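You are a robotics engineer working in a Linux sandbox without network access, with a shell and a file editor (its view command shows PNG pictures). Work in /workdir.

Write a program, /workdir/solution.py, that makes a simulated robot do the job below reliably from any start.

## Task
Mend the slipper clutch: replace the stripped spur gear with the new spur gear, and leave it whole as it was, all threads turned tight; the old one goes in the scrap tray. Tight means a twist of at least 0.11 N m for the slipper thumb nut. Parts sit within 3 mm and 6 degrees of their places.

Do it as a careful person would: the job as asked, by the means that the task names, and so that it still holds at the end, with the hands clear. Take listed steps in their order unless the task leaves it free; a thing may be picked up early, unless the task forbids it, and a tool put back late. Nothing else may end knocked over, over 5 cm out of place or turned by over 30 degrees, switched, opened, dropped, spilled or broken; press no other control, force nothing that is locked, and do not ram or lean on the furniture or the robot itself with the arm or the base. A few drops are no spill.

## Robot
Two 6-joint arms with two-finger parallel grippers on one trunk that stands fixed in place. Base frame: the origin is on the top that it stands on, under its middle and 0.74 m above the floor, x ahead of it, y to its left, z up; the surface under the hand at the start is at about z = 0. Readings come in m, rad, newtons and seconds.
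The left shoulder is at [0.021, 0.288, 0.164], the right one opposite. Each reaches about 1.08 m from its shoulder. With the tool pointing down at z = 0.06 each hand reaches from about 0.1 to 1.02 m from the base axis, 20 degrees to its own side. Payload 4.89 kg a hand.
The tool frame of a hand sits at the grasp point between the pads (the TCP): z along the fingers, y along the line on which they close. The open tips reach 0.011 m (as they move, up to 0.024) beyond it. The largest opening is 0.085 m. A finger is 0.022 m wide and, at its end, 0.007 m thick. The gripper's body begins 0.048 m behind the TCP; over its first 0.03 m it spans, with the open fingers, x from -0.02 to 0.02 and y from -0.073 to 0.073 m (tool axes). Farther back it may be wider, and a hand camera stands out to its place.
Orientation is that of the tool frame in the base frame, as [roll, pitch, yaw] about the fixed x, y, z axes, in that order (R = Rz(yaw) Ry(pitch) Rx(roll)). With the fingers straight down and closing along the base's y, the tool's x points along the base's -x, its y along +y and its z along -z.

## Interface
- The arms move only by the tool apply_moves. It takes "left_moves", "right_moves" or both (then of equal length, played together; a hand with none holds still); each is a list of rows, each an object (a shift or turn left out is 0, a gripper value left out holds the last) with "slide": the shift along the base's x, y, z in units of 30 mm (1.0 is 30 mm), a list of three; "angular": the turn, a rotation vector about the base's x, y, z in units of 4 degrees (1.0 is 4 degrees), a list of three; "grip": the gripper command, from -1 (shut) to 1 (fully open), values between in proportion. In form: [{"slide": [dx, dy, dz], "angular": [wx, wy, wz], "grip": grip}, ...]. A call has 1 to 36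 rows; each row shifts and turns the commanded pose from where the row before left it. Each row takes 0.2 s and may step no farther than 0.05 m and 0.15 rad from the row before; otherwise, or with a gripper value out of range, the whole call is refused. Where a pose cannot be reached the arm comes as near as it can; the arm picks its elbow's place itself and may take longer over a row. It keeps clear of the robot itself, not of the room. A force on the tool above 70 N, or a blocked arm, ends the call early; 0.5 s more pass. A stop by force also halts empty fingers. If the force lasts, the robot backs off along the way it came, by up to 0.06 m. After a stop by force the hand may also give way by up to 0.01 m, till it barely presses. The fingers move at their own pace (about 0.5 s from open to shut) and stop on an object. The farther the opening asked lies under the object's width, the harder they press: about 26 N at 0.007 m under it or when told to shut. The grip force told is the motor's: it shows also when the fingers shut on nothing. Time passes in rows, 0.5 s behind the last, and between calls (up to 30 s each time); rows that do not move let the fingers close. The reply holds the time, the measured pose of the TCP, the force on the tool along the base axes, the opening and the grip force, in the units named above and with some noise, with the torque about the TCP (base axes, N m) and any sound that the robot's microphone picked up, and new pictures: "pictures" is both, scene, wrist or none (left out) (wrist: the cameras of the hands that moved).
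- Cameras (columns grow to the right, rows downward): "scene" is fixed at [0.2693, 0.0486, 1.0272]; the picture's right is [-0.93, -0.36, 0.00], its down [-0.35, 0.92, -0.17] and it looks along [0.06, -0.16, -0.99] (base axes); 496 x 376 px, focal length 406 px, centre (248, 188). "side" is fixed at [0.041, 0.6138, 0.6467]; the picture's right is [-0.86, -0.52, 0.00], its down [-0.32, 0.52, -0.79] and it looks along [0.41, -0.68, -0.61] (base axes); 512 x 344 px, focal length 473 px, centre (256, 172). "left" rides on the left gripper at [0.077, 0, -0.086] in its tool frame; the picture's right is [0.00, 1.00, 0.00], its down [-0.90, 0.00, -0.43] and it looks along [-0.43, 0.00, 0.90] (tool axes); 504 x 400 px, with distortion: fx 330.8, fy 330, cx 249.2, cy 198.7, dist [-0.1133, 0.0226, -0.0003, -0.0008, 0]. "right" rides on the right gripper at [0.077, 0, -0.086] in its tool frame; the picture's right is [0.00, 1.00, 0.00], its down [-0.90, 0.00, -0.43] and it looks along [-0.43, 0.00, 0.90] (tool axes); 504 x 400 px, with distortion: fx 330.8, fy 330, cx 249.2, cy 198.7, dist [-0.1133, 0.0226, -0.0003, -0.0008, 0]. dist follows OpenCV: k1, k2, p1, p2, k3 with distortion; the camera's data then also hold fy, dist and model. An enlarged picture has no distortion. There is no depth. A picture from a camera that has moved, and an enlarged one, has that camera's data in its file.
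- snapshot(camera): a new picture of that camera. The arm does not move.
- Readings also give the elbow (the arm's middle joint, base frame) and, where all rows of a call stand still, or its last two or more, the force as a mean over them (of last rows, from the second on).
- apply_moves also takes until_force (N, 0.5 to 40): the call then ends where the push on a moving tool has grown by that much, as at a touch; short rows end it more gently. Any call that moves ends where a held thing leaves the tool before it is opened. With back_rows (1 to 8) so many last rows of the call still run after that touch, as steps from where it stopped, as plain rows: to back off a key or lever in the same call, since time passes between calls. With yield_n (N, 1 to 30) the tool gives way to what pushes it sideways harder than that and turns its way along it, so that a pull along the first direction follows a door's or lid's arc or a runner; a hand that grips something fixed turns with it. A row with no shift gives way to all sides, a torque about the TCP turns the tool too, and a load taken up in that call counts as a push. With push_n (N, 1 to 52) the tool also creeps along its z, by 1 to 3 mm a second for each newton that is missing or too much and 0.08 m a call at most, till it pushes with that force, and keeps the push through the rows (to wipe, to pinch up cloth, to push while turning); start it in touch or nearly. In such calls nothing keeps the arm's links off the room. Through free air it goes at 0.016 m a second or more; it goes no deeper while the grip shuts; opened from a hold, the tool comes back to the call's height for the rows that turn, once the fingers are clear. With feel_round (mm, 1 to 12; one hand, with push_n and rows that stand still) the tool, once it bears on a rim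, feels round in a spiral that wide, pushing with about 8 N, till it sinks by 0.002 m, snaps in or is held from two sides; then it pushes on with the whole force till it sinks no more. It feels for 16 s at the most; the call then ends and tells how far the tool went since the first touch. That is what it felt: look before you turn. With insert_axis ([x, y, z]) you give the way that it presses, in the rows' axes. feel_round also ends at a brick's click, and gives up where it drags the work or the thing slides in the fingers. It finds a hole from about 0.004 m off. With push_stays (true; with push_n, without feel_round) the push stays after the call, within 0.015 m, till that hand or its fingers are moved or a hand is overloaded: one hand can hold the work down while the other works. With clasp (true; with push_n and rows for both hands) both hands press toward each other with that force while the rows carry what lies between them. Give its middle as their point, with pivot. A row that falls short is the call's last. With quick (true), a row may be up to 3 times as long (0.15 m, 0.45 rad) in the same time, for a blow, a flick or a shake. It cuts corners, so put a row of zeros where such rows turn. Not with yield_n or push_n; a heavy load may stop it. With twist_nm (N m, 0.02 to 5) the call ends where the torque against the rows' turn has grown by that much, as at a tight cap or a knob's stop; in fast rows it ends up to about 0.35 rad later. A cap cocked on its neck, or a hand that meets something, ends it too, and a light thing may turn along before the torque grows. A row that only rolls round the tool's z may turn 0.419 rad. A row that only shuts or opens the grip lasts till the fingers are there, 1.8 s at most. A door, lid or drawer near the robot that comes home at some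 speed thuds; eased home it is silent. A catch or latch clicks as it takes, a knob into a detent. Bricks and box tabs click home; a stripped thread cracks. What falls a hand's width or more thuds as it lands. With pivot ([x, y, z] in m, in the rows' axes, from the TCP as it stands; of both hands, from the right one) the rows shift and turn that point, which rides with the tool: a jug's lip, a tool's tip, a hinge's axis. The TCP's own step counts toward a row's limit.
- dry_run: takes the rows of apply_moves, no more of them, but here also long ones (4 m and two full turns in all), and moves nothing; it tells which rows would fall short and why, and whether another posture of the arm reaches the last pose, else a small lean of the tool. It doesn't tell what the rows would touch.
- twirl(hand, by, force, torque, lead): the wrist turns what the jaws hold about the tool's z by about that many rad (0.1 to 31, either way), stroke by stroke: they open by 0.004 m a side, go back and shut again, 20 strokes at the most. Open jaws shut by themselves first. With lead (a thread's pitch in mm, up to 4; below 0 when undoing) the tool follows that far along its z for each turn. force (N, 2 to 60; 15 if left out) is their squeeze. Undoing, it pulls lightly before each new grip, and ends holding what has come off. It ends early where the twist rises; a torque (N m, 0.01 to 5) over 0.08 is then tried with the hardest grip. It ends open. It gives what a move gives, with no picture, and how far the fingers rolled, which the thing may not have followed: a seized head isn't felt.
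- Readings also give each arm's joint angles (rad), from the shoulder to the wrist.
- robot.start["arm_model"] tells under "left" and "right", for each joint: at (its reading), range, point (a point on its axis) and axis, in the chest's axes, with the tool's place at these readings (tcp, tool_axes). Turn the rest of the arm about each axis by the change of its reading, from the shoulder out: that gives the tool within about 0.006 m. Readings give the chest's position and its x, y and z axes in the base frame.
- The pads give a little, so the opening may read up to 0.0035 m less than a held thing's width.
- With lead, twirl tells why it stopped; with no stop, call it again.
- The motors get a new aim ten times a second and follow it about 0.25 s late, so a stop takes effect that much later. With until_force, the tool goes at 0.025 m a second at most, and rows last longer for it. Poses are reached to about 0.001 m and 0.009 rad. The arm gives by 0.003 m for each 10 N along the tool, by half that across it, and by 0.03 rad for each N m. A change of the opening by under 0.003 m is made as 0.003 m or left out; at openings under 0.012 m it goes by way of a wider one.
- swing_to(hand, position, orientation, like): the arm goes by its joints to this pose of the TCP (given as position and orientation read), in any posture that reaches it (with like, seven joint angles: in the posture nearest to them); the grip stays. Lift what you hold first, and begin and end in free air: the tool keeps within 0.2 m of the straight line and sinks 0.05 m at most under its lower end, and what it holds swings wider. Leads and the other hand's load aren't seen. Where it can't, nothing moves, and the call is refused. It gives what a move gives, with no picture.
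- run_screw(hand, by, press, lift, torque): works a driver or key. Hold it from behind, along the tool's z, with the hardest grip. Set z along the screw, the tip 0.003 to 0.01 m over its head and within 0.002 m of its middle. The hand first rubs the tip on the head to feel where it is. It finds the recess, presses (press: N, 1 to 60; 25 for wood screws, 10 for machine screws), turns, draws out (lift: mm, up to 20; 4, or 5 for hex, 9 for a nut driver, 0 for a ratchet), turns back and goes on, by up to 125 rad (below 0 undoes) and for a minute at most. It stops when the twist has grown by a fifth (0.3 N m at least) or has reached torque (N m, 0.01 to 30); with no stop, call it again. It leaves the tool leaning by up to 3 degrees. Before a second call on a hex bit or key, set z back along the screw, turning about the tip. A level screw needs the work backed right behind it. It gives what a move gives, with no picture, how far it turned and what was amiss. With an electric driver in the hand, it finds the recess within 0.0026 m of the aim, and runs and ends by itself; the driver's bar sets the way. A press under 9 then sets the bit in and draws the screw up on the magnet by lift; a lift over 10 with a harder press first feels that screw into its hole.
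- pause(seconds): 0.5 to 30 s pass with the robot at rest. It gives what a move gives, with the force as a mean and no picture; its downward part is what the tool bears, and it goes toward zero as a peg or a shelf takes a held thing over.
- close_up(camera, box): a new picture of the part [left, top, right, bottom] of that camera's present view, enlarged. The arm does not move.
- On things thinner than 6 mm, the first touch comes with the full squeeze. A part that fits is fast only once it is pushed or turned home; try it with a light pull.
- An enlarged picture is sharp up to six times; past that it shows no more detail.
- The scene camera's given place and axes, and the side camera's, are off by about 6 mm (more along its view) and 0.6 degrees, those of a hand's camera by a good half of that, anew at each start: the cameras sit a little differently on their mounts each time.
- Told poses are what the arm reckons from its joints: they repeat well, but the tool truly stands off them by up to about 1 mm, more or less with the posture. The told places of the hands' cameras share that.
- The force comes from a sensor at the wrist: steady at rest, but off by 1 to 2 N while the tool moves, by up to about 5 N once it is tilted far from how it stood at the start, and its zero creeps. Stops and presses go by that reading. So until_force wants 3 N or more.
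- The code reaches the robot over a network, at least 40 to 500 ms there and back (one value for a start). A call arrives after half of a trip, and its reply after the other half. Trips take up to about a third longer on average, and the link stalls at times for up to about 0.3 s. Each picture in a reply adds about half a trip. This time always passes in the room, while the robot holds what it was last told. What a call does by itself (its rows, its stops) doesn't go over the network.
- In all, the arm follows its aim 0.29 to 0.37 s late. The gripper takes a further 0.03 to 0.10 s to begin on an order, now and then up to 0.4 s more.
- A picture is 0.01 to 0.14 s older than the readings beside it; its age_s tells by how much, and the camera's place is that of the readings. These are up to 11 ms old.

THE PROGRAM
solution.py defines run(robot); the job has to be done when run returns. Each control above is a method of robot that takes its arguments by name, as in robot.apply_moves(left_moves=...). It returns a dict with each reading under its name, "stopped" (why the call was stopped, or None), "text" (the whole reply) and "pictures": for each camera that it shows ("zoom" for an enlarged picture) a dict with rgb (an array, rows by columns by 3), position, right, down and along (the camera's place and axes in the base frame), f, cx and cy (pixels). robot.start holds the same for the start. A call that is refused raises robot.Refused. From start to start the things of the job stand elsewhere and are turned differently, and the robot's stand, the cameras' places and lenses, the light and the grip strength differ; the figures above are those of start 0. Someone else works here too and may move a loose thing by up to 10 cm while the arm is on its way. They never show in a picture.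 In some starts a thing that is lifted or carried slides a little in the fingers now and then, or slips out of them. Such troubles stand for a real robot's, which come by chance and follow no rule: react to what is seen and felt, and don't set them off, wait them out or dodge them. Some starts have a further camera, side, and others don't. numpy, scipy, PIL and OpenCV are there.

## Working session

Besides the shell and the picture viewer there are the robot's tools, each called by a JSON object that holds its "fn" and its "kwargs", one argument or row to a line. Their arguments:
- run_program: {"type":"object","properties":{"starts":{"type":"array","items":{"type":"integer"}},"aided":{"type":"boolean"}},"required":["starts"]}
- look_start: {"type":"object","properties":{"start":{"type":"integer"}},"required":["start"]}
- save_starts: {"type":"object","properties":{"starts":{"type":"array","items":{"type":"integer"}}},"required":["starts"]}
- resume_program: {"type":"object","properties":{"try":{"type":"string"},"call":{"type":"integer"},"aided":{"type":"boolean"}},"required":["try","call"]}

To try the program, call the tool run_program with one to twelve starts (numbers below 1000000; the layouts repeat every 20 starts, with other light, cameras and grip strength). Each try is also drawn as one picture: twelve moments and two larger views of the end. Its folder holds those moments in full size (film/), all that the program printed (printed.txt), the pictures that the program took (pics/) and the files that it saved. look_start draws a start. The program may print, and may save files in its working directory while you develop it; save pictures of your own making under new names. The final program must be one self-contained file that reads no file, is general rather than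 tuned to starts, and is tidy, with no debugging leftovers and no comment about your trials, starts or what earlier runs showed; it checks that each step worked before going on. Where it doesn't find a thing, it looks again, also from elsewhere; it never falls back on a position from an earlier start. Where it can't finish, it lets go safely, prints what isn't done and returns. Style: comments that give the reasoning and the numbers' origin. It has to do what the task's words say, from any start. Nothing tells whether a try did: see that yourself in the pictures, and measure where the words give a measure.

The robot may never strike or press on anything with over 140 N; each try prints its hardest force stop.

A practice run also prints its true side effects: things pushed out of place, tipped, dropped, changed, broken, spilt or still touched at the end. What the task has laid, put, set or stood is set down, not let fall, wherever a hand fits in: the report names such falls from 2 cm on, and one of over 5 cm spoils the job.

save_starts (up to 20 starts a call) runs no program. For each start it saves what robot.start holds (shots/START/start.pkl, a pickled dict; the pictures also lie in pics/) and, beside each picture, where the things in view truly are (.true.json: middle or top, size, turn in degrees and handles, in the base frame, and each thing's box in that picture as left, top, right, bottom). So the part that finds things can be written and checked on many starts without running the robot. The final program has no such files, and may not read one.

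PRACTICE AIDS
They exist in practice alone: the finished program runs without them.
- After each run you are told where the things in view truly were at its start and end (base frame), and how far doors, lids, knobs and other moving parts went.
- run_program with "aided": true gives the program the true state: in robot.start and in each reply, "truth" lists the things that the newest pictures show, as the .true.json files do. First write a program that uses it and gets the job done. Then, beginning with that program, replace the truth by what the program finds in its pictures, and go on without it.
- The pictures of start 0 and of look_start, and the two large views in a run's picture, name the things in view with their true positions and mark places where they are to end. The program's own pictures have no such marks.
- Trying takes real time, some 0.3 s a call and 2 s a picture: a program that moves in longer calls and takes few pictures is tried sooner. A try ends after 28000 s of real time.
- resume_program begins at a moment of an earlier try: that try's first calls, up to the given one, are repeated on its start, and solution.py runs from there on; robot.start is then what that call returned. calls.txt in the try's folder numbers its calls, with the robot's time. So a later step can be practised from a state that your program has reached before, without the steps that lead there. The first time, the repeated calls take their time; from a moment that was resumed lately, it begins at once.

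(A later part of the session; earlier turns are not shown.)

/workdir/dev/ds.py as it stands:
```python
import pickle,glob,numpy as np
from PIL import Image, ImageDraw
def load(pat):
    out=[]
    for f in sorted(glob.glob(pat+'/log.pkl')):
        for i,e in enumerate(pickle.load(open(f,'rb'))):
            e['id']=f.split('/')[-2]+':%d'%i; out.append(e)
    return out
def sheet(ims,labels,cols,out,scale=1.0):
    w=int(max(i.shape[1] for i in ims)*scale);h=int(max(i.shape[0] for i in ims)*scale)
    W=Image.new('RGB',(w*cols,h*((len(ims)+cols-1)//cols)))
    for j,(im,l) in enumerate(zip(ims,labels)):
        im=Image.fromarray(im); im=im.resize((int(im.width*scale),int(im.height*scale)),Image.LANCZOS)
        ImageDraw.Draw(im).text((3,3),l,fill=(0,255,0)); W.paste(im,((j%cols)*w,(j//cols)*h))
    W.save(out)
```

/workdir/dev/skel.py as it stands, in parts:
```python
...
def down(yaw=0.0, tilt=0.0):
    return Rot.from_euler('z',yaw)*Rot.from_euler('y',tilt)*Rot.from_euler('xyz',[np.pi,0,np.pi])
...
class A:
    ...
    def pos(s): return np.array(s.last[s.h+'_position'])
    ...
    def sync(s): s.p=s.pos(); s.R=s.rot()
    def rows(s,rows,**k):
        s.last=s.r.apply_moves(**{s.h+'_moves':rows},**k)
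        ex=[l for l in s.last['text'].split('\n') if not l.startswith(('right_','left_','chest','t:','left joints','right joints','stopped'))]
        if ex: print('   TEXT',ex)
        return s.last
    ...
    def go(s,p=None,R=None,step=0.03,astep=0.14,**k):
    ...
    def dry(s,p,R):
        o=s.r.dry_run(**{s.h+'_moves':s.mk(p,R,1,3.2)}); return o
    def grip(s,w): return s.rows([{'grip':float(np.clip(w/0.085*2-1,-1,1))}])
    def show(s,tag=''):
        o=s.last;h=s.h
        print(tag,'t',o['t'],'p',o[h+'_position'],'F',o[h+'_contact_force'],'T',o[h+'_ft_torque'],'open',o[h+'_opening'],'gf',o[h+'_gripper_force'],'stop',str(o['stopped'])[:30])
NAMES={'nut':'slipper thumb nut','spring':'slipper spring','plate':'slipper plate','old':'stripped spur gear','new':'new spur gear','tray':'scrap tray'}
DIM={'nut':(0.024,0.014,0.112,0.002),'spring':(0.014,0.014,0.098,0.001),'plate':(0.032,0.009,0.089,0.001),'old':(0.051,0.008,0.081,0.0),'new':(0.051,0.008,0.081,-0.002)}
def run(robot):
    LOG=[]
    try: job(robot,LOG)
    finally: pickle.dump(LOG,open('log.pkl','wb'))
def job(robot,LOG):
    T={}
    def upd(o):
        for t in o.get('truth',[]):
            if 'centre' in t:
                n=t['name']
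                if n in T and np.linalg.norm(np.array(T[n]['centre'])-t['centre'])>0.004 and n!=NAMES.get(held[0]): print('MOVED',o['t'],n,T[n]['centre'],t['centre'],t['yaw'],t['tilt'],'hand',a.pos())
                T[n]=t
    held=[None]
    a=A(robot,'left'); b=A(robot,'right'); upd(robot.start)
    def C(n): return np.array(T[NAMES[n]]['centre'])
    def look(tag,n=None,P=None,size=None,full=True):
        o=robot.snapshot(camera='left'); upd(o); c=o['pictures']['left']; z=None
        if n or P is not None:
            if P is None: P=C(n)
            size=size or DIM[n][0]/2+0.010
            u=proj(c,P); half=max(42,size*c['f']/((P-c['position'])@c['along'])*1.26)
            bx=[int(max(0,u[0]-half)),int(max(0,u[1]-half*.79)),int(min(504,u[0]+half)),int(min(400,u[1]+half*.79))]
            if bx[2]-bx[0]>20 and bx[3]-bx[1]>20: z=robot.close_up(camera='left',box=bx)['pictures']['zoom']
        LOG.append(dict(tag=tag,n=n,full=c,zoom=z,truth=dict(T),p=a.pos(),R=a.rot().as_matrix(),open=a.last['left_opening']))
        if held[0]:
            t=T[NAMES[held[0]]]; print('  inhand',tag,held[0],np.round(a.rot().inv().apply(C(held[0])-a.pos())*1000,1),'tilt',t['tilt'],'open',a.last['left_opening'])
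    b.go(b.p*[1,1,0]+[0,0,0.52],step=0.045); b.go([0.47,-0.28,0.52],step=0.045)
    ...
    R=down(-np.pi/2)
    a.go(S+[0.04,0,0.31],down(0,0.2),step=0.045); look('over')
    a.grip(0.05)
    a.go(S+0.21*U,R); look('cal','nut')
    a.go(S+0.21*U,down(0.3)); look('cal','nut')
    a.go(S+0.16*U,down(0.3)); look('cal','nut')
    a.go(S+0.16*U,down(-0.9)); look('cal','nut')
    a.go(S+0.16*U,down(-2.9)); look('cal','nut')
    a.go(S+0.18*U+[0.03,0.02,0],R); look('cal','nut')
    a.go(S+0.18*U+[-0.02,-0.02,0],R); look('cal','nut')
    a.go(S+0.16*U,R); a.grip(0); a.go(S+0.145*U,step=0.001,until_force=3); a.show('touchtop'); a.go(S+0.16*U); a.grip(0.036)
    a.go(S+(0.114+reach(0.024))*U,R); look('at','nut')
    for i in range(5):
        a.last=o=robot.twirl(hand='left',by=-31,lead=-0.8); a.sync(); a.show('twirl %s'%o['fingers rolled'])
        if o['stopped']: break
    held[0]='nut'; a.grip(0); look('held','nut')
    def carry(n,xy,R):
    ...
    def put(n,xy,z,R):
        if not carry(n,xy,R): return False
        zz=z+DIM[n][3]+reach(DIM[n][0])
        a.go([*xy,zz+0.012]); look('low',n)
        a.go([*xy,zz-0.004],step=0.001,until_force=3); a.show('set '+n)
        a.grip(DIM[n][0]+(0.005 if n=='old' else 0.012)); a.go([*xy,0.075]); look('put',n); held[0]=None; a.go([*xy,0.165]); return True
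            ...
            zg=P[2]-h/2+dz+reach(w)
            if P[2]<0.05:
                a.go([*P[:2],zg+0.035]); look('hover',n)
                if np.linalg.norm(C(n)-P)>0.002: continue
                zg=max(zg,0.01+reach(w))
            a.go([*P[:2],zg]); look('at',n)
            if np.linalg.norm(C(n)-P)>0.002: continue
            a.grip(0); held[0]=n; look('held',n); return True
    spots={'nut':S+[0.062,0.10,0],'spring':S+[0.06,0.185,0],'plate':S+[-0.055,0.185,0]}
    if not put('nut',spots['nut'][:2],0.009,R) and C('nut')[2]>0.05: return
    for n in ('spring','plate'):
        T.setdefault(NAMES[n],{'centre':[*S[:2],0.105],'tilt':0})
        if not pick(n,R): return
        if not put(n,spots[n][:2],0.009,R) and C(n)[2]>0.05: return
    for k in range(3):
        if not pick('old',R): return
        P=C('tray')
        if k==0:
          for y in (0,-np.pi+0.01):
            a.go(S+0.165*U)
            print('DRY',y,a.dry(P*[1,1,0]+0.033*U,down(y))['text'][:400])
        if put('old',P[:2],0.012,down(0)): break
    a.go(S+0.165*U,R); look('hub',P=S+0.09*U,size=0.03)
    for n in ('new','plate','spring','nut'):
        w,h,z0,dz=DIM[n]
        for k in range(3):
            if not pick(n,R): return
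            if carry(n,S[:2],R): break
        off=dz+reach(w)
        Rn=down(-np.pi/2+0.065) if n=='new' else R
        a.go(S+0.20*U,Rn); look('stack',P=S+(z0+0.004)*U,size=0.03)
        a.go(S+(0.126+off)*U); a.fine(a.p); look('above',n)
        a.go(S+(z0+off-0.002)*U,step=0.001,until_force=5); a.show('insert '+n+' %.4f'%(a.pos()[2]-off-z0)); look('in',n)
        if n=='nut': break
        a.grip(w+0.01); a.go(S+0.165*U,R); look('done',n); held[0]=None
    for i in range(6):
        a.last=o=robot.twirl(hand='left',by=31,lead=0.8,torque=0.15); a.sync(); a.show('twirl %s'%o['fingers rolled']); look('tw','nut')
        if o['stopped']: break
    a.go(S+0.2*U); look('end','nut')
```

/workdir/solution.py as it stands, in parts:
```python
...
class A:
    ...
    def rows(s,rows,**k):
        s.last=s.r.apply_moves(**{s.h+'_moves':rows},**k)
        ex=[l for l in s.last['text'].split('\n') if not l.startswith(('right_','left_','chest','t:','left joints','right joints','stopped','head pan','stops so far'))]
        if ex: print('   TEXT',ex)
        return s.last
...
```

{"fn": "resume_program", "kwargs": {
  "try": "009_start3",
  "call": 212,
  "aided": true
}}

```text
start 3: the program ran to its end; ended at 532 s after 547 calls; force stops 0; side effects: spur old was dropped, not set down; picture: runs/010_start3/film.png
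truly, at the start (base frame, m): new spur gear middle [0.212, 0.067, 0.02], turned -90.0 degrees; slipper plate middle [0.212, -0.068, 0.093], turned -90.0 degrees; slipper thumb nut middle [0.212, -0.068, 0.119], turned -90.0 degrees; stripped spur gear middle [0.212, -0.068, 0.085], turned -90.0 degrees; scrap tray top [0.212, -0.228, 0.013], turned -90.0 degrees; leaflet middle [0.469, -0.166, 0.133], turned -97.0 degrees
truly, at the end (base frame, m): new spur gear middle [0.212, -0.068, 0.085], turned -81.0 degrees; slipper plate middle [0.212, -0.068, 0.094], turned -100.0 degrees; slipper thumb nut middle [0.274, 0.033, 0.016], turned -92.0 degrees; stripped spur gear middle [0.212, -0.228, 0.016], turned 0.0 degrees; scrap tray top [0.212, -0.228, 0.013], turned -90.0 degrees; clamped gearbox middle [0.204, -0.072, 0.065], turned -90.0 degrees; repair board middle [0.212, -0.068, 0.012], turned -90.0 degrees; scrap tray middle [0.212, -0.228, 0.018], turned -90.0 degrees; leaflet middle [0.469, -0.166, 0.133], turned -97.0 degrees
 row 3 (left hand)', 'truth', 'pictures']
[('new spur gear', [0.212, -0.068, 0.085], 0), ('slipper plate', [0.212, -0.068, 0.094], 0), ('slipper thumb nut', [0.274, 0.033, 0.016], 0), ('stripped spur gear', [0.212, -0.228, 0.016], 0), ('clamped gearbox', [0.204, -0.072, 0.065], 0), ('repair board', [0.212, -0.068, 0.012], 0), ('scrap tray', [0.212, -0.228, 0.018], 0), ('leaflet', [0.469, -0.166, 0.133], 0)]
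[110, 75, 45, 0, -45, -90, -135, -180, -215]
 0.320 ......... ......... ......... ......... ......... ooooooo.. 
 0.270 ......... ......... ......... ......... oooooooo. oooooooo. 
 0.217 ......... ......... ......... oooooooo. oooooooo. oooooooo. 
 0.170 ooooooooo ooooooooo oooooooo. oooooooo. oooooooo. oooooooo. 
 0.100 ooooooooo ooooooooo ooooooooo ooooooooo oooooooo. oooooooo. 
-0.100 ..ooooooo .oooooooo ooooooooo ooooooooo ooooooooo ooooooooo 
-0.170 ......... ......... ...oooooo ooooooooo ooooooooo ooooooooo 
-0.228 ......... ......... ......... oo..ooooo ooooooooo ooooooooo 
-0.280 ......... ......... ......... .oo.ooooo ooooooooo ooooooooo 
-0.330 ......... ......... ......... .o...oooo ooooooooo ooooooooo 
{'stopped': None, 'text': 'every row is in reach', 'every row is in reach': '', 'truth': [{'name': 'new spur gear', 'centre': [0.212, -0.068, 0.085], 'size': [0.051, 0.051, 0.008], 'yaw': -81.0, 'tilt': 0, 'foot_top_z': [0.081, 0.089]}, {'name': 'slipper plate', 'centre': [0.212, -0.068, 0.094], 'size': [0.032, 0.032, 0.009], 'yaw': -100.0, 'tilt': 0, 'foot_top_z': [0.089, 0.098]}, {'name': 'slipper thumb nut', 'centre': [0.274, 0.033, 0.016], 'size': [0.024, 0.024, 0.014], 'yaw': -92.0, 'tilt': 0, 'foot_top_z': [0.009, 0.023]}, {'name': 'stripped spur gear', 'centre': [0.212, -0.228, 0.016], 'size': [0.051, 0.051, 0.008], 'yaw': 0.0, 'tilt': 0, 'foot_top_z': [0.012, 0.02]}, {'name': 'scrap tray', 'top': [0.212, -0.228, 0.013], 'size': [0.084, 0.068], 'yaw': -90.0}, {'name': 'clamped gearbox', 'centre': [0.204, -0.072, 0.065], 'size': [0.132, 0.1, 0.113], 'yaw': -90.0, 'tilt': 0, 'foot_top_z': [0.009, 0.122]}, {'name': 'repair board', 'centre': [0.212, -0.068, 0.012], 'size': [0.44, 0.2, 0.023], 'yaw': -90.0, 'tilt': 0, 'foot_top_z': [0.0, 0.023]}, {'name': 'scrap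 tray', 'centre': [0.212, -0.228, 0.018], 'size': [0.092, 0.076, 0.018], 'yaw': -90.0, 'tilt': 0, 'foot_top_z': [0.009, 0.027]}, {'name': 'leaflet', 'centre': [0.469, -0.166, 0.133], 'size': [0.42, 0.193, 0.265], 'yaw': -97.0, 'tilt': 0, 'foot_top_z': [0.0, 0.265]}], 'pictures': {}}
```

```bash
cd /workdir; cut -c1-600 runs/010_start3/printed.txt
```

```text
start t 421.7 p [0.2123, -0.0683, 0.1332] F [0.3, -0.3, 0.3] T [0.06, 0.05, 0.0] open 0.0319 gf 22.6 stop None
   TEXT ['the left tool went since the first touch: [-0.0004, -0.0004, -0.0199]']
feel t 427.2 p [0.2121, -0.0686, 0.1133] F [0.4, -0.1, 0.8] T [0.07, 0.01, 0.03] open 0.0316 gf 22.7 stop stopped in row 3 (left hand): 
stopped in row 3 (left hand): it sank and bears again, or is held from two sides; the commanded pose is now the measured one ['stopped', 'text', 't', 'the left tool went since the first touch', 'chest position', 'chest axes', 'head pan, tilt', 'stopped in row 3 (left hand)', 'truth', 'pictures']
[('new spur gear', [0.212, -0.068, 0.085], 0), ('slipper plate', [0.212, -0.068, 0.094], 0), ('slipper thumb nut', [0.274, 0.033, 0.016], 0), ('stripped spur gear', [0.212, -0.228, 0.016], 0), ('clamped gearbox', [0.204, -0.072, 0.065], 0), ('repair board', [0.212, -0.068, 0.012], 0), ('scrap tray', [0.212, -0.228, 0.018], 0), ('leaflet', [0.469, -0.166, 0.133], 0)]
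[110, 75, 45, 0, -45, -90, -135, -180, -215]
 0.320 ......... ......... ......... ......... ......... ooooooo.. 
 0.270 ......... ......... ......... ......... oooooooo. oooooooo. 
 0.217 ......... ......... ......... oooooooo. oooooooo. oooooooo. 
 0.170 ooooooooo ooooooooo oooooooo. oooooooo. oooooooo. oooooooo. 
 0.100 ooooooooo ooooooooo ooooooooo ooooooooo oooooooo. oooooooo. 
-0.100 ..ooooooo .oooooooo ooooooooo ooooooooo ooooooooo ooooooooo 
-0.170 ......... ......... ...oooooo ooooooooo ooooooooo ooooooooo 
-0.228 ......... ......... ......... oo..ooooo ooooooooo ooooooooo 
-0.280 ......... ......... ......... .oo.ooooo ooooooooo ooooooooo 
-0.330 ......... ......... ......... .o...oooo ooooooooo ooooooooo 
{'stopped': None, 'text': 'every row is in reach', 'every row is in reach': '', 'truth': [{'name': 'new spur gear', 'centre': [0.212, -0.068, 0.085], 'size': [0.051, 0.051, 0.008], 'yaw': -81.0, 'tilt': 0, 'foot_top_z': [0.081, 0.089]}, {'name': 'slipper plate', 'centre': [0.212, -0.068, 0.094], 'size': [0.032, 0.032, 0.009], 'yaw': -100.0, 'tilt': 0, 'foot_top_z': [0.089, 0.098]}, {'name': 'slipper thumb nut', 'centre': [0.274, 0.033, 0.016], 'size': [0.024, 0.024, 0.014], 'yaw': -92.0, 'tilt': 0, 'foot_top_z': [0.009, 0.023]}, {'name': 'stripped spur gear', 'centre': [0.212, -0.228, 0.016], 
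```

```bash
cd /workdir; python3 - <<'EOF'
s=open('dev/skel.py').read()
s=s.replace("'stopped'))]","'stopped','head pan','stops so far'))]")
s=s.replace("print('MOVED',o['t'],n,T[n]['centre'],t['centre'],t['yaw'],t['tilt'],'hand',a.pos())","print('MOVED',a.last['t'],n,np.round(np.array(T[n]['centre'])-S0,3),np.round(np.array(t['centre'])-S0,3),t['yaw'],t['tilt'],'hand',np.round(a.pos()-S0,3))")
s=s.replace("upd(robot.start)\n","upd(robot.start); S0=np.array(T['new spur gear']['centre'])*[1,1,0]-[0,0.135,0]\n")
s=s.replace("spots={'nut':S+[0.062,0.10,0],'spring':S+[0.06,0.185,0],'plate':S+[-0.055,0.185,0]}","spots={'nut':S+[0.065,0.085,0],'spring':S+[0.068,-0.095,0],'plate':S+[0.06,0.17,0] if S[0]>0.2 else S+[-0.055,0.085,0]}")
s=s.replace("""        if k==0:
          for y in (0,-np.pi+0.01):
            a.go(S+0.165*U)
            print('DRY',y,a.dry(P*[1,1,0]+0.033*U,down(y))['text'][:400])
        if put('old',P[:2],0.012,down(0)): break""","""        y=0 if 'every' in a.dry(P*[1,1,0]+0.033*U,down(0))['text'] else -3.1
        if put('old',P[:2],0.012,down(y)): break""")
s=s.replace("""        if n=='nut': break
""","""        if n=='nut': break
        if a.pos()[2]-off-z0>0.003: a.rows([{}]*3,push_n=5,feel_round=2); a.sync(); a.show('feel %.4f'%(a.pos()[2]-off-z0))
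""")
s=s.replace("for i in range(6):\n        a.last=o=robot.twirl(hand='left',by=31","for i in range(0):\n        a.last=o=robot.twirl(hand='left',by=31")
s=s.replace("    a.go(S+0.2*U); look('end','nut')","    a.grip(0.04); a.go(S+0.2*U); look('end','nut')")
s=s.replace("a.go(S+0.18*U+[0.03,0.02,0],R)","a.go(S+0.21*U+[0.03,0.02,0],R)")
s=s.replace("if held[0]:\n            t=T","if held[0] and NAMES[held[0]] in T:\n            t=T")
s=s.replace("def run(robot):\n    LOG=[]\n","def run(robot):\n    import sys; sys.stdout=open('out.txt','w')\n    LOG=[]\n").replace("finally: pickle","finally: sys.stdout.flush(); pickle")
open('dev/skel.py','w').write(s)
EOF
cp dev/skel.py solution.py
```

```text
(no output)
```

{"fn": "run_program", "kwargs": {
  "starts": [0,1,2,7,9,10,11,12,13,14,16,17],
  "aided": true
}}

```text
start 0: the program ran to its end; ended at 418 s after 284 calls; force stops 0; side effects: none; picture: runs/011_start0/film.png
truly, at the start (base frame, m): new spur gear middle [0.262, 0.117, 0.02], turned -90.0 degrees; slipper plate middle [0.262, -0.018, 0.093], turned -90.0 degrees; slipper spring middle [0.262, -0.018, 0.105], turned -90.0 degrees; slipper thumb nut middle [0.262, -0.018, 0.119], turned -90.0 degrees; stripped spur gear middle [0.262, -0.018, 0.085], turned -90.0 degrees; scrap tray top [0.262, -0.178, 0.013], turned -90.0 degrees; leaflet middle [0.517, 0.057, 0.133], turned -88.0 degrees; scrap tray middle [0.262, -0.178, 0.018], turned -90.0 degrees; clamped gearbox middle [0.254, -0.022, 0.065], turned -90.0 degrees
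truly, at the end (base frame, m): new spur gear middle [0.262, -0.018, 0.085], turned -92.0 degrees; slipper plate middle [0.262, -0.018, 0.094], turned -100.0 degrees; slipper spring middle [0.262, -0.018, 0.105], turned -90.0 degrees; slipper thumb nut middle [0.262, -0.018, 0.124], turned 76.0 degrees; stripped spur gear middle [0.262, -0.177, 0.016], turned 7.0 degrees; scrap tray top [0.262, -0.177, 0.013], turned -90.0 degrees; clamped gearbox middle [0.254, -0.022, 0.065], turned -90.0 degrees; repair board middle [0.262, -0.018, 0.012], turned -90.0 degrees; scrap tray middle [0.262, -0.177, 0.018], turned -90.0 degrees; leaflet middle [0.517, 0.057, 0.133], turned -88.0 degrees

start 1: the program ran to its end; ended at 432 s after 278 calls; force stops 0; side effects: none; picture: runs/011_start1/film.png
truly, at the start (base frame, m): new spur gear middle [0.212, 0.117, 0.02], turned -90.0 degrees; slipper plate middle [0.212, -0.018, 0.093], turned -90.0 degrees; slipper thumb nut middle [0.212, -0.018, 0.119], turned -90.0 degrees; stripped spur gear middle [0.212, -0.018, 0.085], turned -90.0 degrees; scrap tray top [0.212, -0.178, 0.013], turned -90.0 degrees; leaflet middle [0.473, -0.026, 0.133], turned -96.0 degrees; clamped gearbox middle [0.204, -0.022, 0.065], turned -90.0 degrees
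truly, at the end (base frame, m): new spur gear middle [0.212, -0.018, 0.085], turned -86.0 degrees; slipper plate middle [0.213, -0.018, 0.094], turned -103.0 degrees; slipper spring middle [0.212, -0.018, 0.105], turned -90.0 degrees; slipper thumb nut middle [0.213, -0.018, 0.124], turned 89.0 degrees; stripped spur gear middle [0.211, -0.177, 0.016], turned 0.0 degrees; scrap tray top [0.212, -0.178, 0.013], turned -90.0 degrees; clamped gearbox middle [0.205, -0.022, 0.065], turned -90.0 degrees; repair board middle [0.212, -0.018, 0.012], turned -90.0 degrees; scrap tray middle [0.212, -0.178, 0.018], turned -90.0 degrees; leaflet middle [0.473, -0.026, 0.133], turned -96.0 degrees

start 2: the program ran to its end; ended at 417 s after 281 calls; force stops 0; side effects: none; picture: runs/011_start2/film.png
truly, at the start (base frame, m): new spur gear middle [0.312, 0.217, 0.02], turned -90.0 degrees; slipper plate middle [0.312, 0.082, 0.093], turned -90.0 degrees; slipper thumb nut middle [0.312, 0.082, 0.119], turned -90.0 degrees; stripped spur gear middle [0.312, 0.082, 0.085], turned -90.0 degrees; scrap tray top [0.312, -0.078, 0.013], turned -90.0 degrees; leaflet middle [0.559, 0.176, 0.133], turned -85.0 degrees; scrap tray middle [0.312, -0.078, 0.018], turned -90.0 degrees; clamped gearbox middle [0.304, 0.078, 0.065], turned -90.0 degrees; repair board middle [0.312, 0.082, 0.012], turned -90.0 degrees
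truly, at the end (base frame, m): new spur gear middle [0.312, 0.082, 0.085], turned -86.0 degrees; slipper plate middle [0.312, 0.082, 0.094], turned -90.0 degrees; slipper spring middle [0.312, 0.081, 0.105], turned -90.0 degrees; slipper thumb nut middle [0.312, 0.082, 0.124], turned 71.0 degrees; stripped spur gear middle [0.311, -0.077, 0.016], turned 0.0 degrees; scrap tray top [0.312, -0.078, 0.013], turned -90.0 degrees; clamped gearbox middle [0.304, 0.078, 0.065], turned -90.0 degrees; repair board middle [0.312, 0.082, 0.012], turned -90.0 degrees; scrap tray middle [0.312, -0.078, 0.018], turned -90.0 degrees; leaflet middle [0.559, 0.176, 0.133], turned -85.0 degrees

start 7: the program ran to its end; ended at 478 s after 277 calls; force stops 0; side effects: none; picture: runs/011_start7/film.png
truly, at the start (base frame, m): new spur gear middle [0.262, 0.117, 0.02], turned -90.0 degrees; slipper plate middle [0.262, -0.018, 0.093], turned -90.0 degrees; slipper spring middle [0.262, -0.018, 0.105], turned -90.0 degrees; slipper thumb nut middle [0.262, -0.018, 0.119], turned -90.0 degrees; stripped spur gear middle [0.262, -0.018, 0.085], turned -90.0 degrees; scrap tray top [0.262, -0.178, 0.013], turned -90.0 degrees; leaflet middle [0.547, 0.012, 0.133], turned -94.0 degrees; scrap tray middle [0.262, -0.178, 0.018], turned -90.0 degrees; clamped gearbox middle [0.254, -0.022, 0.065], turned -90.0 degrees
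truly, at the end (base frame, m): new spur gear middle [0.262, -0.018, 0.085], turned -86.0 degrees; slipper plate middle [0.262, -0.018, 0.094], turned -90.0 degrees; slipper spring middle [0.262, -0.018, 0.105], turned -90.0 degrees; slipper thumb nut middle [0.262, -0.018, 0.124], turned 88.0 degrees; stripped spur gear middle [0.263, -0.177, 0.016], turned 0.0 degrees; scrap tray top [0.262, -0.178, 0.013], turned -90.0 degrees; clamped gearbox middle [0.254, -0.022, 0.065], turned -90.0 degrees; repair board middle [0.262, -0.018, 0.012], turned -90.0 degrees; scrap tray middle [0.262, -0.178, 0.018], turned -90.0 degrees; leaflet middle [0.547, 0.012, 0.133], turned -94.0 degrees

start 9: the program ran to its end; ended at 428 s after 279 calls; force stops 0; side effects: none; picture: runs/011_start9/film.png
truly, at the start (base frame, m): new spur gear middle [0.262, 0.167, 0.02], turned -90.0 degrees; slipper plate middle [0.262, 0.032, 0.093], turned -90.0 degrees; slipper spring middle [0.262, 0.032, 0.105], turned -90.0 degrees; slipper thumb nut middle [0.262, 0.032, 0.119], turned -90.0 degrees; stripped spur gear middle [0.262, 0.032, 0.085], turned -90.0 degrees; scrap tray top [0.262, -0.128, 0.013], turned -90.0 degrees; leaflet middle [0.493, 0.123, 0.133], turned -93.0 degrees; scrap tray middle [0.262, -0.128, 0.018], turned -90.0 degrees; clamped gearbox middle [0.254, 0.028, 0.065], turned -90.0 degrees
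truly, at the end (base frame, m): new spur gear middle [0.262, 0.032, 0.085], turned -86.0 degrees; slipper plate middle [0.262, 0.032, 0.094], turned -90.0 degrees; slipper spring middle [0.262, 0.031, 0.105], turned -90.0 degrees; slipper thumb nut middle [0.262, 0.032, 0.124], turned 102.0 degrees; stripped spur gear middle [0.262, -0.127, 0.016], turned 0.0 degrees; scrap tray top [0.262, -0.128, 0.013], turned -90.0 degrees; clamped gearbox middle [0.254, 0.028, 0.065], turned -90.0 degrees; repair board middle [0.262, 0.032, 0.012], turned -90.0 degrees; scrap tray middle [0.262, -0.128, 0.018], turned -90.0 degrees; leaflet middle [0.493, 0.123, 0.133], turned -93.0 degrees

start 10: the program ran to its end; ended at 462 s after 281 calls; force stops 0; side effects: none; picture: runs/011_start10/film.png
truly, at the start (base frame, m): new spur gear middle [0.312, 0.117, 0.02], turned -90.0 degrees; slipper plate middle [0.312, -0.018, 0.093], turned -90.0 degrees; slipper spring middle [0.312, -0.018, 0.105], turned -90.0 degrees; slipper thumb nut middle [0.312, -0.018, 0.119], turned -90.0 degrees; stripped spur gear middle [0.312, -0.018, 0.085], turned -90.0 degrees; scrap tray top [0.312, -0.178, 0.013], turned -90.0 degrees; leaflet middle [0.535, 0.083, 0.133], turned -92.0 degrees; scrap tray middle [0.312, -0.178, 0.018], turned -90.0 degrees; clamped gearbox middle [0.304, -0.022, 0.065], turned -90.0 degrees; repair board middle [0.312, -0.018, 0.012], turned -90.0 degrees
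truly, at the end (base frame, m): new spur gear middle [0.312, -0.018, 0.085], turned -86.0 degrees; slipper plate middle [0.312, -0.018, 0.094], turned -90.0 degrees; slipper spring middle [0.313, -0.018, 0.105], turned -90.0 degrees; slipper thumb nut middle [0.312, -0.018, 0.124], turned 85.0 degrees; stripped spur gear middle [0.312, -0.177, 0.016], turned 0.0 degrees; scrap tray top [0.312, -0.177, 0.013], turned -90.0 degrees; clamped gearbox middle [0.304, -0.022, 0.065], turned -90.0 degrees; repair board middle [0.312, -0.018, 0.012], turned -90.0 degrees; scrap tray middle [0.312, -0.177, 0.018], turned -90.0 degrees; leaflet middle [0.535, 0.083, 0.133], turned -92.0 degrees

start 11: the program ran to its end; ended at 547 s after 292 calls; force stops 0; side effects: none; picture: runs/011_start11/film.png
truly, at the start (base frame, m): new spur gear middle [0.312, 0.217, 0.02], turned -90.0 degrees; slipper plate middle [0.312, 0.082, 0.093], turned -90.0 degrees; slipper spring middle [0.312, 0.082, 0.105], turned -90.0 degrees; slipper thumb nut middle [0.312, 0.082, 0.119], turned -90.0 degrees; stripped spur gear middle [0.312, 0.082, 0.085], turned -90.0 degrees; scrap tray top [0.312, -0.078, 0.013], turned -90.0 degrees; leaflet middle [0.581, 0.149, 0.133], turned -78.0 degrees; scrap tray middle [0.312, -0.078, 0.018], turned -90.0 degrees; clamped gearbox middle [0.304, 0.078, 0.065], turned -90.0 degrees
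truly, at the end (base frame, m): new spur gear middle [0.312, 0.082, 0.085], turned -81.0 degrees; slipper plate middle [0.312, 0.082, 0.094], turned -90.0 degrees; slipper spring middle [0.312, 0.082, 0.105], turned -110.0 degrees; slipper thumb nut middle [0.312, 0.082, 0.124], turned 87.0 degrees; stripped spur gear middle [0.311, -0.077, 0.016], turned 0.0 degrees; scrap tray top [0.312, -0.078, 0.013], turned -90.0 degrees; clamped gearbox middle [0.304, 0.078, 0.065], turned -90.0 degrees; repair board middle [0.312, 0.082, 0.012], turned -90.0 degrees; scrap tray middle [0.312, -0.078, 0.018], turned -90.0 degrees; leaflet middle [0.581, 0.149, 0.133], turned -78.0 degrees

start 12: the program ran to its end; ended at 463 s after 281 calls; force stops 0; side effects: none; picture: runs/011_start12/film.png
truly, at the start (base frame, m): new spur gear middle [0.212, 0.217, 0.02], turned -90.0 degrees; slipper plate middle [0.212, 0.082, 0.093], turned -90.0 degrees; slipper spring middle [0.212, 0.082, 0.105], turned -90.0 degrees; slipper thumb nut middle [0.212, 0.082, 0.119], turned -90.0 degrees; stripped spur gear middle [0.212, 0.082, 0.085], turned -90.0 degrees; scrap tray top [0.212, -0.078, 0.013], turned -90.0 degrees; leaflet middle [0.461, 0.152, 0.133], turned -96.0 degrees
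truly, at the end (base frame, m): new spur gear middle [0.212, 0.083, 0.085], turned -86.0 degrees; slipper plate middle [0.212, 0.083, 0.094], turned -90.0 degrees; slipper spring middle [0.211, 0.082, 0.105], turned -90.0 degrees; slipper thumb nut middle [0.212, 0.082, 0.124], turned 90.0 degrees; stripped spur gear middle [0.211, -0.078, 0.016], turned 0.0 degrees; scrap tray top [0.212, -0.078, 0.013], turned -90.0 degrees; clamped gearbox middle [0.204, 0.078, 0.065], turned -90.0 degrees; repair board middle [0.212, 0.082, 0.012], turned -90.0 degrees; scrap tray middle [0.212, -0.078, 0.018], turned -90.0 degrees; leaflet middle [0.461, 0.152, 0.133], turned -96.0 degrees

start 13: the program ran to its end; ended at 413 s after 278 calls; force stops 0; side effects: none; picture: runs/011_start13/film.png
truly, at the start (base frame, m): new spur gear middle [0.262, 0.217, 0.02], turned -90.0 degrees; slipper plate middle [0.262, 0.082, 0.093], turned -90.0 degrees; slipper thumb nut middle [0.262, 0.082, 0.119], turned -90.0 degrees; stripped spur gear middle [0.262, 0.082, 0.085], turned -90.0 degrees; scrap tray top [0.262, -0.078, 0.013], turned -90.0 degrees; leaflet middle [0.537, 0.02, 0.133], turned -99.0 degrees; clamped gearbox middle [0.254, 0.078, 0.065], turned -90.0 degrees; scrap tray middle [0.262, -0.078, 0.018], turned -90.0 degrees; repair board middle [0.262, 0.082, 0.012], turned -90.0 degrees
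truly, at the end (base frame, m): new spur gear middle [0.262, 0.082, 0.085], turned -79.0 degrees; slipper plate middle [0.261, 0.082, 0.094], turned -90.0 degrees; slipper spring middle [0.261, 0.083, 0.105], turned -69.0 degrees; slipper thumb nut middle [0.261, 0.082, 0.124], turned 103.0 degrees; stripped spur gear middle [0.262, -0.077, 0.016], turned -8.0 degrees; scrap tray top [0.262, -0.078, 0.013], turned -90.0 degrees; clamped gearbox middle [0.253, 0.078, 0.065], turned -90.0 degrees; repair board middle [0.262, 0.082, 0.012], turned -90.0 degrees; scrap tray middle [0.262, -0.078, 0.018], turned -90.0 degrees; leaflet middle [0.537, 0.02, 0.133], turned -99.0 degrees

start 14: the program ran to its end; ended at 518 s after 277 calls; force stops 0; side effects: none; picture: runs/011_start14/film.png
truly, at the start (base frame, m): new spur gear middle [0.262, 0.217, 0.02], turned -90.0 degrees; slipper plate middle [0.262, 0.082, 0.093], turned -90.0 degrees; slipper thumb nut middle [0.262, 0.082, 0.119], turned -90.0 degrees; stripped spur gear middle [0.262, 0.082, 0.085], turned -90.0 degrees; scrap tray top [0.262, -0.078, 0.013], turned -90.0 degrees; leaflet middle [0.494, 0.152, 0.133], turned -87.0 degrees; clamped gearbox middle [0.254, 0.078, 0.065], turned -90.0 degrees; scrap tray middle [0.262, -0.078, 0.018], turned -90.0 degrees; repair board middle [0.262, 0.082, 0.012], turned -90.0 degrees
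truly, at the end (base frame, m): new spur gear middle [0.261, 0.082, 0.085], turned -86.0 degrees; slipper plate middle [0.262, 0.081, 0.094], turned -90.0 degrees; slipper spring middle [0.261, 0.083, 0.105], turned -91.0 degrees; slipper thumb nut middle [0.262, 0.082, 0.124], turned 90.0 degrees; stripped spur gear middle [0.263, -0.079, 0.016], turned 0.0 degrees; scrap tray top [0.263, -0.079, 0.013], turned -90.0 degrees; clamped gearbox middle [0.254, 0.078, 0.065], turned -91.0 degrees; repair board middle [0.263, 0.081, 0.012], turned -90.0 degrees; scrap tray middle [0.263, -0.079, 0.018], turned -90.0 degrees; leaflet middle [0.494, 0.152, 0.133], turned -87.0 degrees

start 16: the program ran to its end; ended at 406 s after 280 calls; force stops 0; side effects: none; picture: runs/011_start16/film.png
truly, at the start (base frame, m): new spur gear middle [0.262, 0.067, 0.02], turned -90.0 degrees; slipper plate middle [0.262, -0.068, 0.093], turned -90.0 degrees; slipper spring middle [0.262, -0.068, 0.105], turned -90.0 degrees; slipper thumb nut middle [0.262, -0.068, 0.119], turned -90.0 degrees; stripped spur gear middle [0.262, -0.068, 0.085], turned -90.0 degrees; scrap tray top [0.262, -0.228, 0.013], turned -90.0 degrees; leaflet middle [0.491, -0.195, 0.133], turned -93.0 degrees; clamped gearbox middle [0.254, -0.072, 0.065], turned -90.0 degrees
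truly, at the end (base frame, m): new spur gear middle [0.261, -0.067, 0.085], turned -87.0 degrees; slipper plate middle [0.261, -0.068, 0.094], turned -91.0 degrees; slipper spring middle [0.261, -0.067, 0.105], turned -91.0 degrees; slipper thumb nut middle [0.261, -0.067, 0.124], turned 90.0 degrees; stripped spur gear middle [0.263, -0.227, 0.016], turned 0.0 degrees; scrap tray top [0.262, -0.228, 0.013], turned -90.0 degrees; clamped gearbox middle [0.253, -0.071, 0.065], turned -91.0 degrees; repair board middle [0.262, -0.068, 0.012], turned -90.0 degrees; scrap tray middle [0.262, -0.228, 0.018], turned -90.0 degrees; leaflet middle [0.491, -0.195, 0.133], turned -93.0 degrees

start 17: the program ran to its end; ended at 446 s after 285 calls; force stops 0; side effects: none; picture: runs/011_start17/film.png
truly, at the start (base frame, m): new spur gear middle [0.312, 0.167, 0.02], turned -90.0 degrees; slipper plate middle [0.312, 0.032, 0.093], turned -90.0 degrees; slipper spring middle [0.312, 0.032, 0.105], turned -90.0 degrees; slipper thumb nut middle [0.312, 0.032, 0.119], turned -90.0 degrees; stripped spur gear middle [0.312, 0.032, 0.085], turned -90.0 degrees; scrap tray top [0.312, -0.128, 0.013], turned -90.0 degrees; leaflet middle [0.536, 0.016, 0.133], turned -93.0 degrees; scrap tray middle [0.312, -0.128, 0.018], turned -90.0 degrees; clamped gearbox middle [0.304, 0.028, 0.065], turned -90.0 degrees
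truly, at the end (base frame, m): new spur gear middle [0.312, 0.032, 0.085], turned -86.0 degrees; slipper plate middle [0.312, 0.032, 0.094], turned -90.0 degrees; slipper spring middle [0.312, 0.032, 0.105], turned -90.0 degrees; slipper thumb nut middle [0.312, 0.032, 0.124], turned 89.0 degrees; stripped spur gear middle [0.312, -0.128, 0.016], turned 0.0 degrees; scrap tray top [0.312, -0.128, 0.013], turned -90.0 degrees; clamped gearbox middle [0.304, 0.028, 0.065], turned -90.0 degrees; repair board middle [0.312, 0.032, 0.012], turned -90.0 degrees; scrap tray middle [0.312, -0.128, 0.018], turned -90.0 degrees; leaflet middle [0.536, 0.016, 0.133], turned -93.0 degrees
```

```bash
cd /workdir; for d in runs/011*; do echo == $d; grep -E 'MOVED|DROP|STOP|SHORT|TILTED|thud|^feel|insert nut' $d/out.txt | cut -c1-170 | sed 's/ p \[.*//' ; done
```

```text
== runs/011_start0
insert nut 0.0032 t 415.4
== runs/011_start1
feel 0.0006 t 373.1
insert nut 0.0035 t 428.5
== runs/011_start10
insert nut 0.0094 t 457.8
== runs/011_start11
MOVED 462.2 slipper spring [ 0.068 -0.095  0.016] [ 0.079 -0.067  0.016] -110.0 0 hand [ 0.068 -0.095  0.069]
insert nut 0.0090 t 541.6
== runs/011_start12
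feel 0.0013 t 400.0
insert nut 0.0053 t 458.8
== runs/011_start13
insert nut 0.0046 t 409.8
== runs/011_start14
feel 0.0008 t 438.7
insert nut 0.0045 t 512.2
== runs/011_start16
feel -0.0003 t 323.2
insert nut 0.0046 t 402.4
== runs/011_start17
feel 0.0280 t 347.9
MOVED 379.7 new spur gear [0.    0.    0.113] [0.    0.    0.085] -86.0 0 hand [ 0.    -0.     0.134]
feel 0.0011 t 385.6
insert nut 0.0048 t 442.7
== runs/011_start2
feel 0.0005 t 362.3
insert nut 0.0034 t 413.9
== runs/011_start7
insert nut 0.0085 t 473.3
== runs/011_start9
insert nut 0.0048 t 424.9
```

```bash
cd /workdir; python3 - <<'EOF'
import sys; sys.path.insert(0,'dev')
from ds import *
N={'nut':'slipper thumb nut','spring':'slipper spring','plate':'slipper plate','old':'stripped spur gear','new':'new spur gear'}
D=load('runs/011*')
ref=None
for e in D:
    if e['n'] and e['tag'] in('held','carry','low','above') and N[e['n']] in e['truth']:
        t=e['truth'][N[e['n']]]; o=e['R'].T@(np.array(t['centre'])-e['p'])*1000
        if e['tag']=='held': ref=o
        elif np.abs(o-ref).max()>1.6 or t['tilt']>2: print(e['id'],e['tag'],e['n'],ref.round(1),o.round(1),t['tilt'])
EOF
grep -h -E 'insert|^feel' runs/011_start17/out.txt | cut -c1-160; grep -h 'open' runs/011*/out.txt | grep -E '^set' | awk '{print $2, $(NF-10), $(NF-8)}' | sort | awk '{a[$1]=a[$1]" "$2"/"$3} END{for(k in a) print k,a[k]}'
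```

```text
011_start0:40 carry new [ 0.7  0.4 14.3] [ 0.5 -0.  12.5] 0
insert new 0.0410 t 342.7 p [0.3116, 0.0312, 0.1404] F [1.1, -0.2, 0.7] T [0.03, 0.12, 0.01] open 0.0508 gf 25.6 stop stopped in row 8 (left hand): 
feel 0.0280 t 347.9 p [0.3113, 0.0323, 0.1274] F [0.7, -1.5, 0.9] T [0.2, 0.04, 0.01] open 0.0508 gf 25.4 stop stopped in row 3 (left hand): 
insert plate 0.0206 t 379.7 p [0.312, 0.0316, 0.1336] F [0.5, -0.5, -0.2] T [0.1, 0.05, 0.01] open 0.0319 gf 26.0 stop stopped in row 20 (left hand):
feel 0.0011 t 385.6 p [0.3119, 0.0327, 0.1141] F [1.3, -0.5, 0.9] T [0.11, 0.22, 0.02] open 0.0319 gf 25.7 stop stopped in row 3 (left hand): 
insert spring -0.0001 t 413.9 p [0.3117, 0.0318, 0.1229] F [1.2, -0.9, 0.7] T [0.13, 0.15, 0.01] open 0.0136 gf 25.6 stop stopped in row 30 (left hand):
insert nut 0.0048 t 442.7 p [0.3119, 0.0316, 0.1426] F [1.4, -1.3, -0.4] T [0.12, 0.21, 0.0] open 0.0239 gf 25.5 stop stopped in row 11 (left hand):
nut  open/gf open/gf open/gf open/gf open/gf open/gf open/gf open/gf open/gf open/gf open/gf open/gf
plate  open/gf open/gf open/gf open/gf open/gf open/gf open/gf open/gf open/gf open/gf open/gf open/gf
old  open/gf open/gf open/gf open/gf open/gf open/gf open/gf open/gf open/gf open/gf open/gf open/gf
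spring  open/gf open/gf open/gf open/gf open/gf open/gf open/gf open/gf open/gf open/gf open/gf open/gf
```

```bash
cd /workdir; cat > dev/rect.py <<'EOF'
import sys; sys.path.insert(0,'dev')
from ds import *
import cv2
def projn(c,P):
    d=P-c['position']; x=d@c['right']/(d@c['along']); y=d@c['down']/(d@c['along'])
    if 'dist' in c:
        k1,k2,p1,p2,k3=c['dist']; r=x*x+y*y; g=1+k1*r+k2*r*r+k3*r**3
        x,y=x*g+2*p1*x*y+p2*(r+2*x*x),y*g+p1*(r+2*y*y)+2*p2*x*y
    return np.stack([c['cx']+c['f']*x,c['cy']+c.get('fy',c['f'])*y],-1)
def ortho(c,C,half,n=600,grid=0.005):
    g=(np.arange(n)-n/2)/n*2*half
    P=np.stack([C[0]-g[:,None]+0*g,C[1]-g[None,:]+0*g[:,None],np.full((n,n),C[2])],-1)
    u=projn(c,P).astype(np.float32)
    im=cv2.remap(c['rgb'],u[...,0],u[...,1],cv2.INTER_CUBIC).copy()
    for k in np.arange(-half//grid*grid,half,grid):
        i=int(round(n/2+k/half*n/2))
        if 0<=i<n: im[i,::4]=(0,255,255); im[::4,i]=(0,255,255)
    return im
if __name__=='__main__':
    D=load('runs/011_start0')
    print([(i,e['tag'],e['n']) for i,e in enumerate(D)])
    S=np.array([0.262,-0.018,0])
    g=lambda t,n,k=0:[e for e in D if e['tag']==t and e['n']==n][k]
    ims=[ortho(D[0]['full'],S+[0,0,0.017],0.09,grid=0.01),ortho(D[0]['full'],S+[0,0,0.073],0.09,grid=0.01),ortho(g('hover','new')['zoom'],S+[0,0.135,0.024],0.03),
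      ortho(g('cal','nut',2)['zoom'],S+[0,0,0.126],0.02),ortho(g('hover','plate')['zoom'],S+[0.06,0.17,0.018],0.025),ortho(g('hub',None)['zoom'],S+[0,0,0.081],0.05)]
    sheet(ims,['']*6,3,'/tmp/a.png')
EOF
python3 dev/rect.py | cut -c1-400
```

```text
[(0, 'over', None), (1, 'cal', 'nut'), (2, 'cal', 'nut'), (3, 'cal', 'nut'), (4, 'cal', 'nut'), (5, 'cal', 'nut'), (6, 'cal', 'nut'), (7, 'cal', 'nut'), (8, 'at', 'nut'), (9, 'held', 'nut'), (10, 'carry', 'nut'), (11, 'carry', 'nut'), (12, 'low', 'nut'), (13, 'put', 'nut'), (14, 'high', 'spring'), (15, 'at', 'spring'), (16, 'held', 'spring'), (17, 'carry', 'spring'), (18, 'carry', 'spring'), (19, 
```

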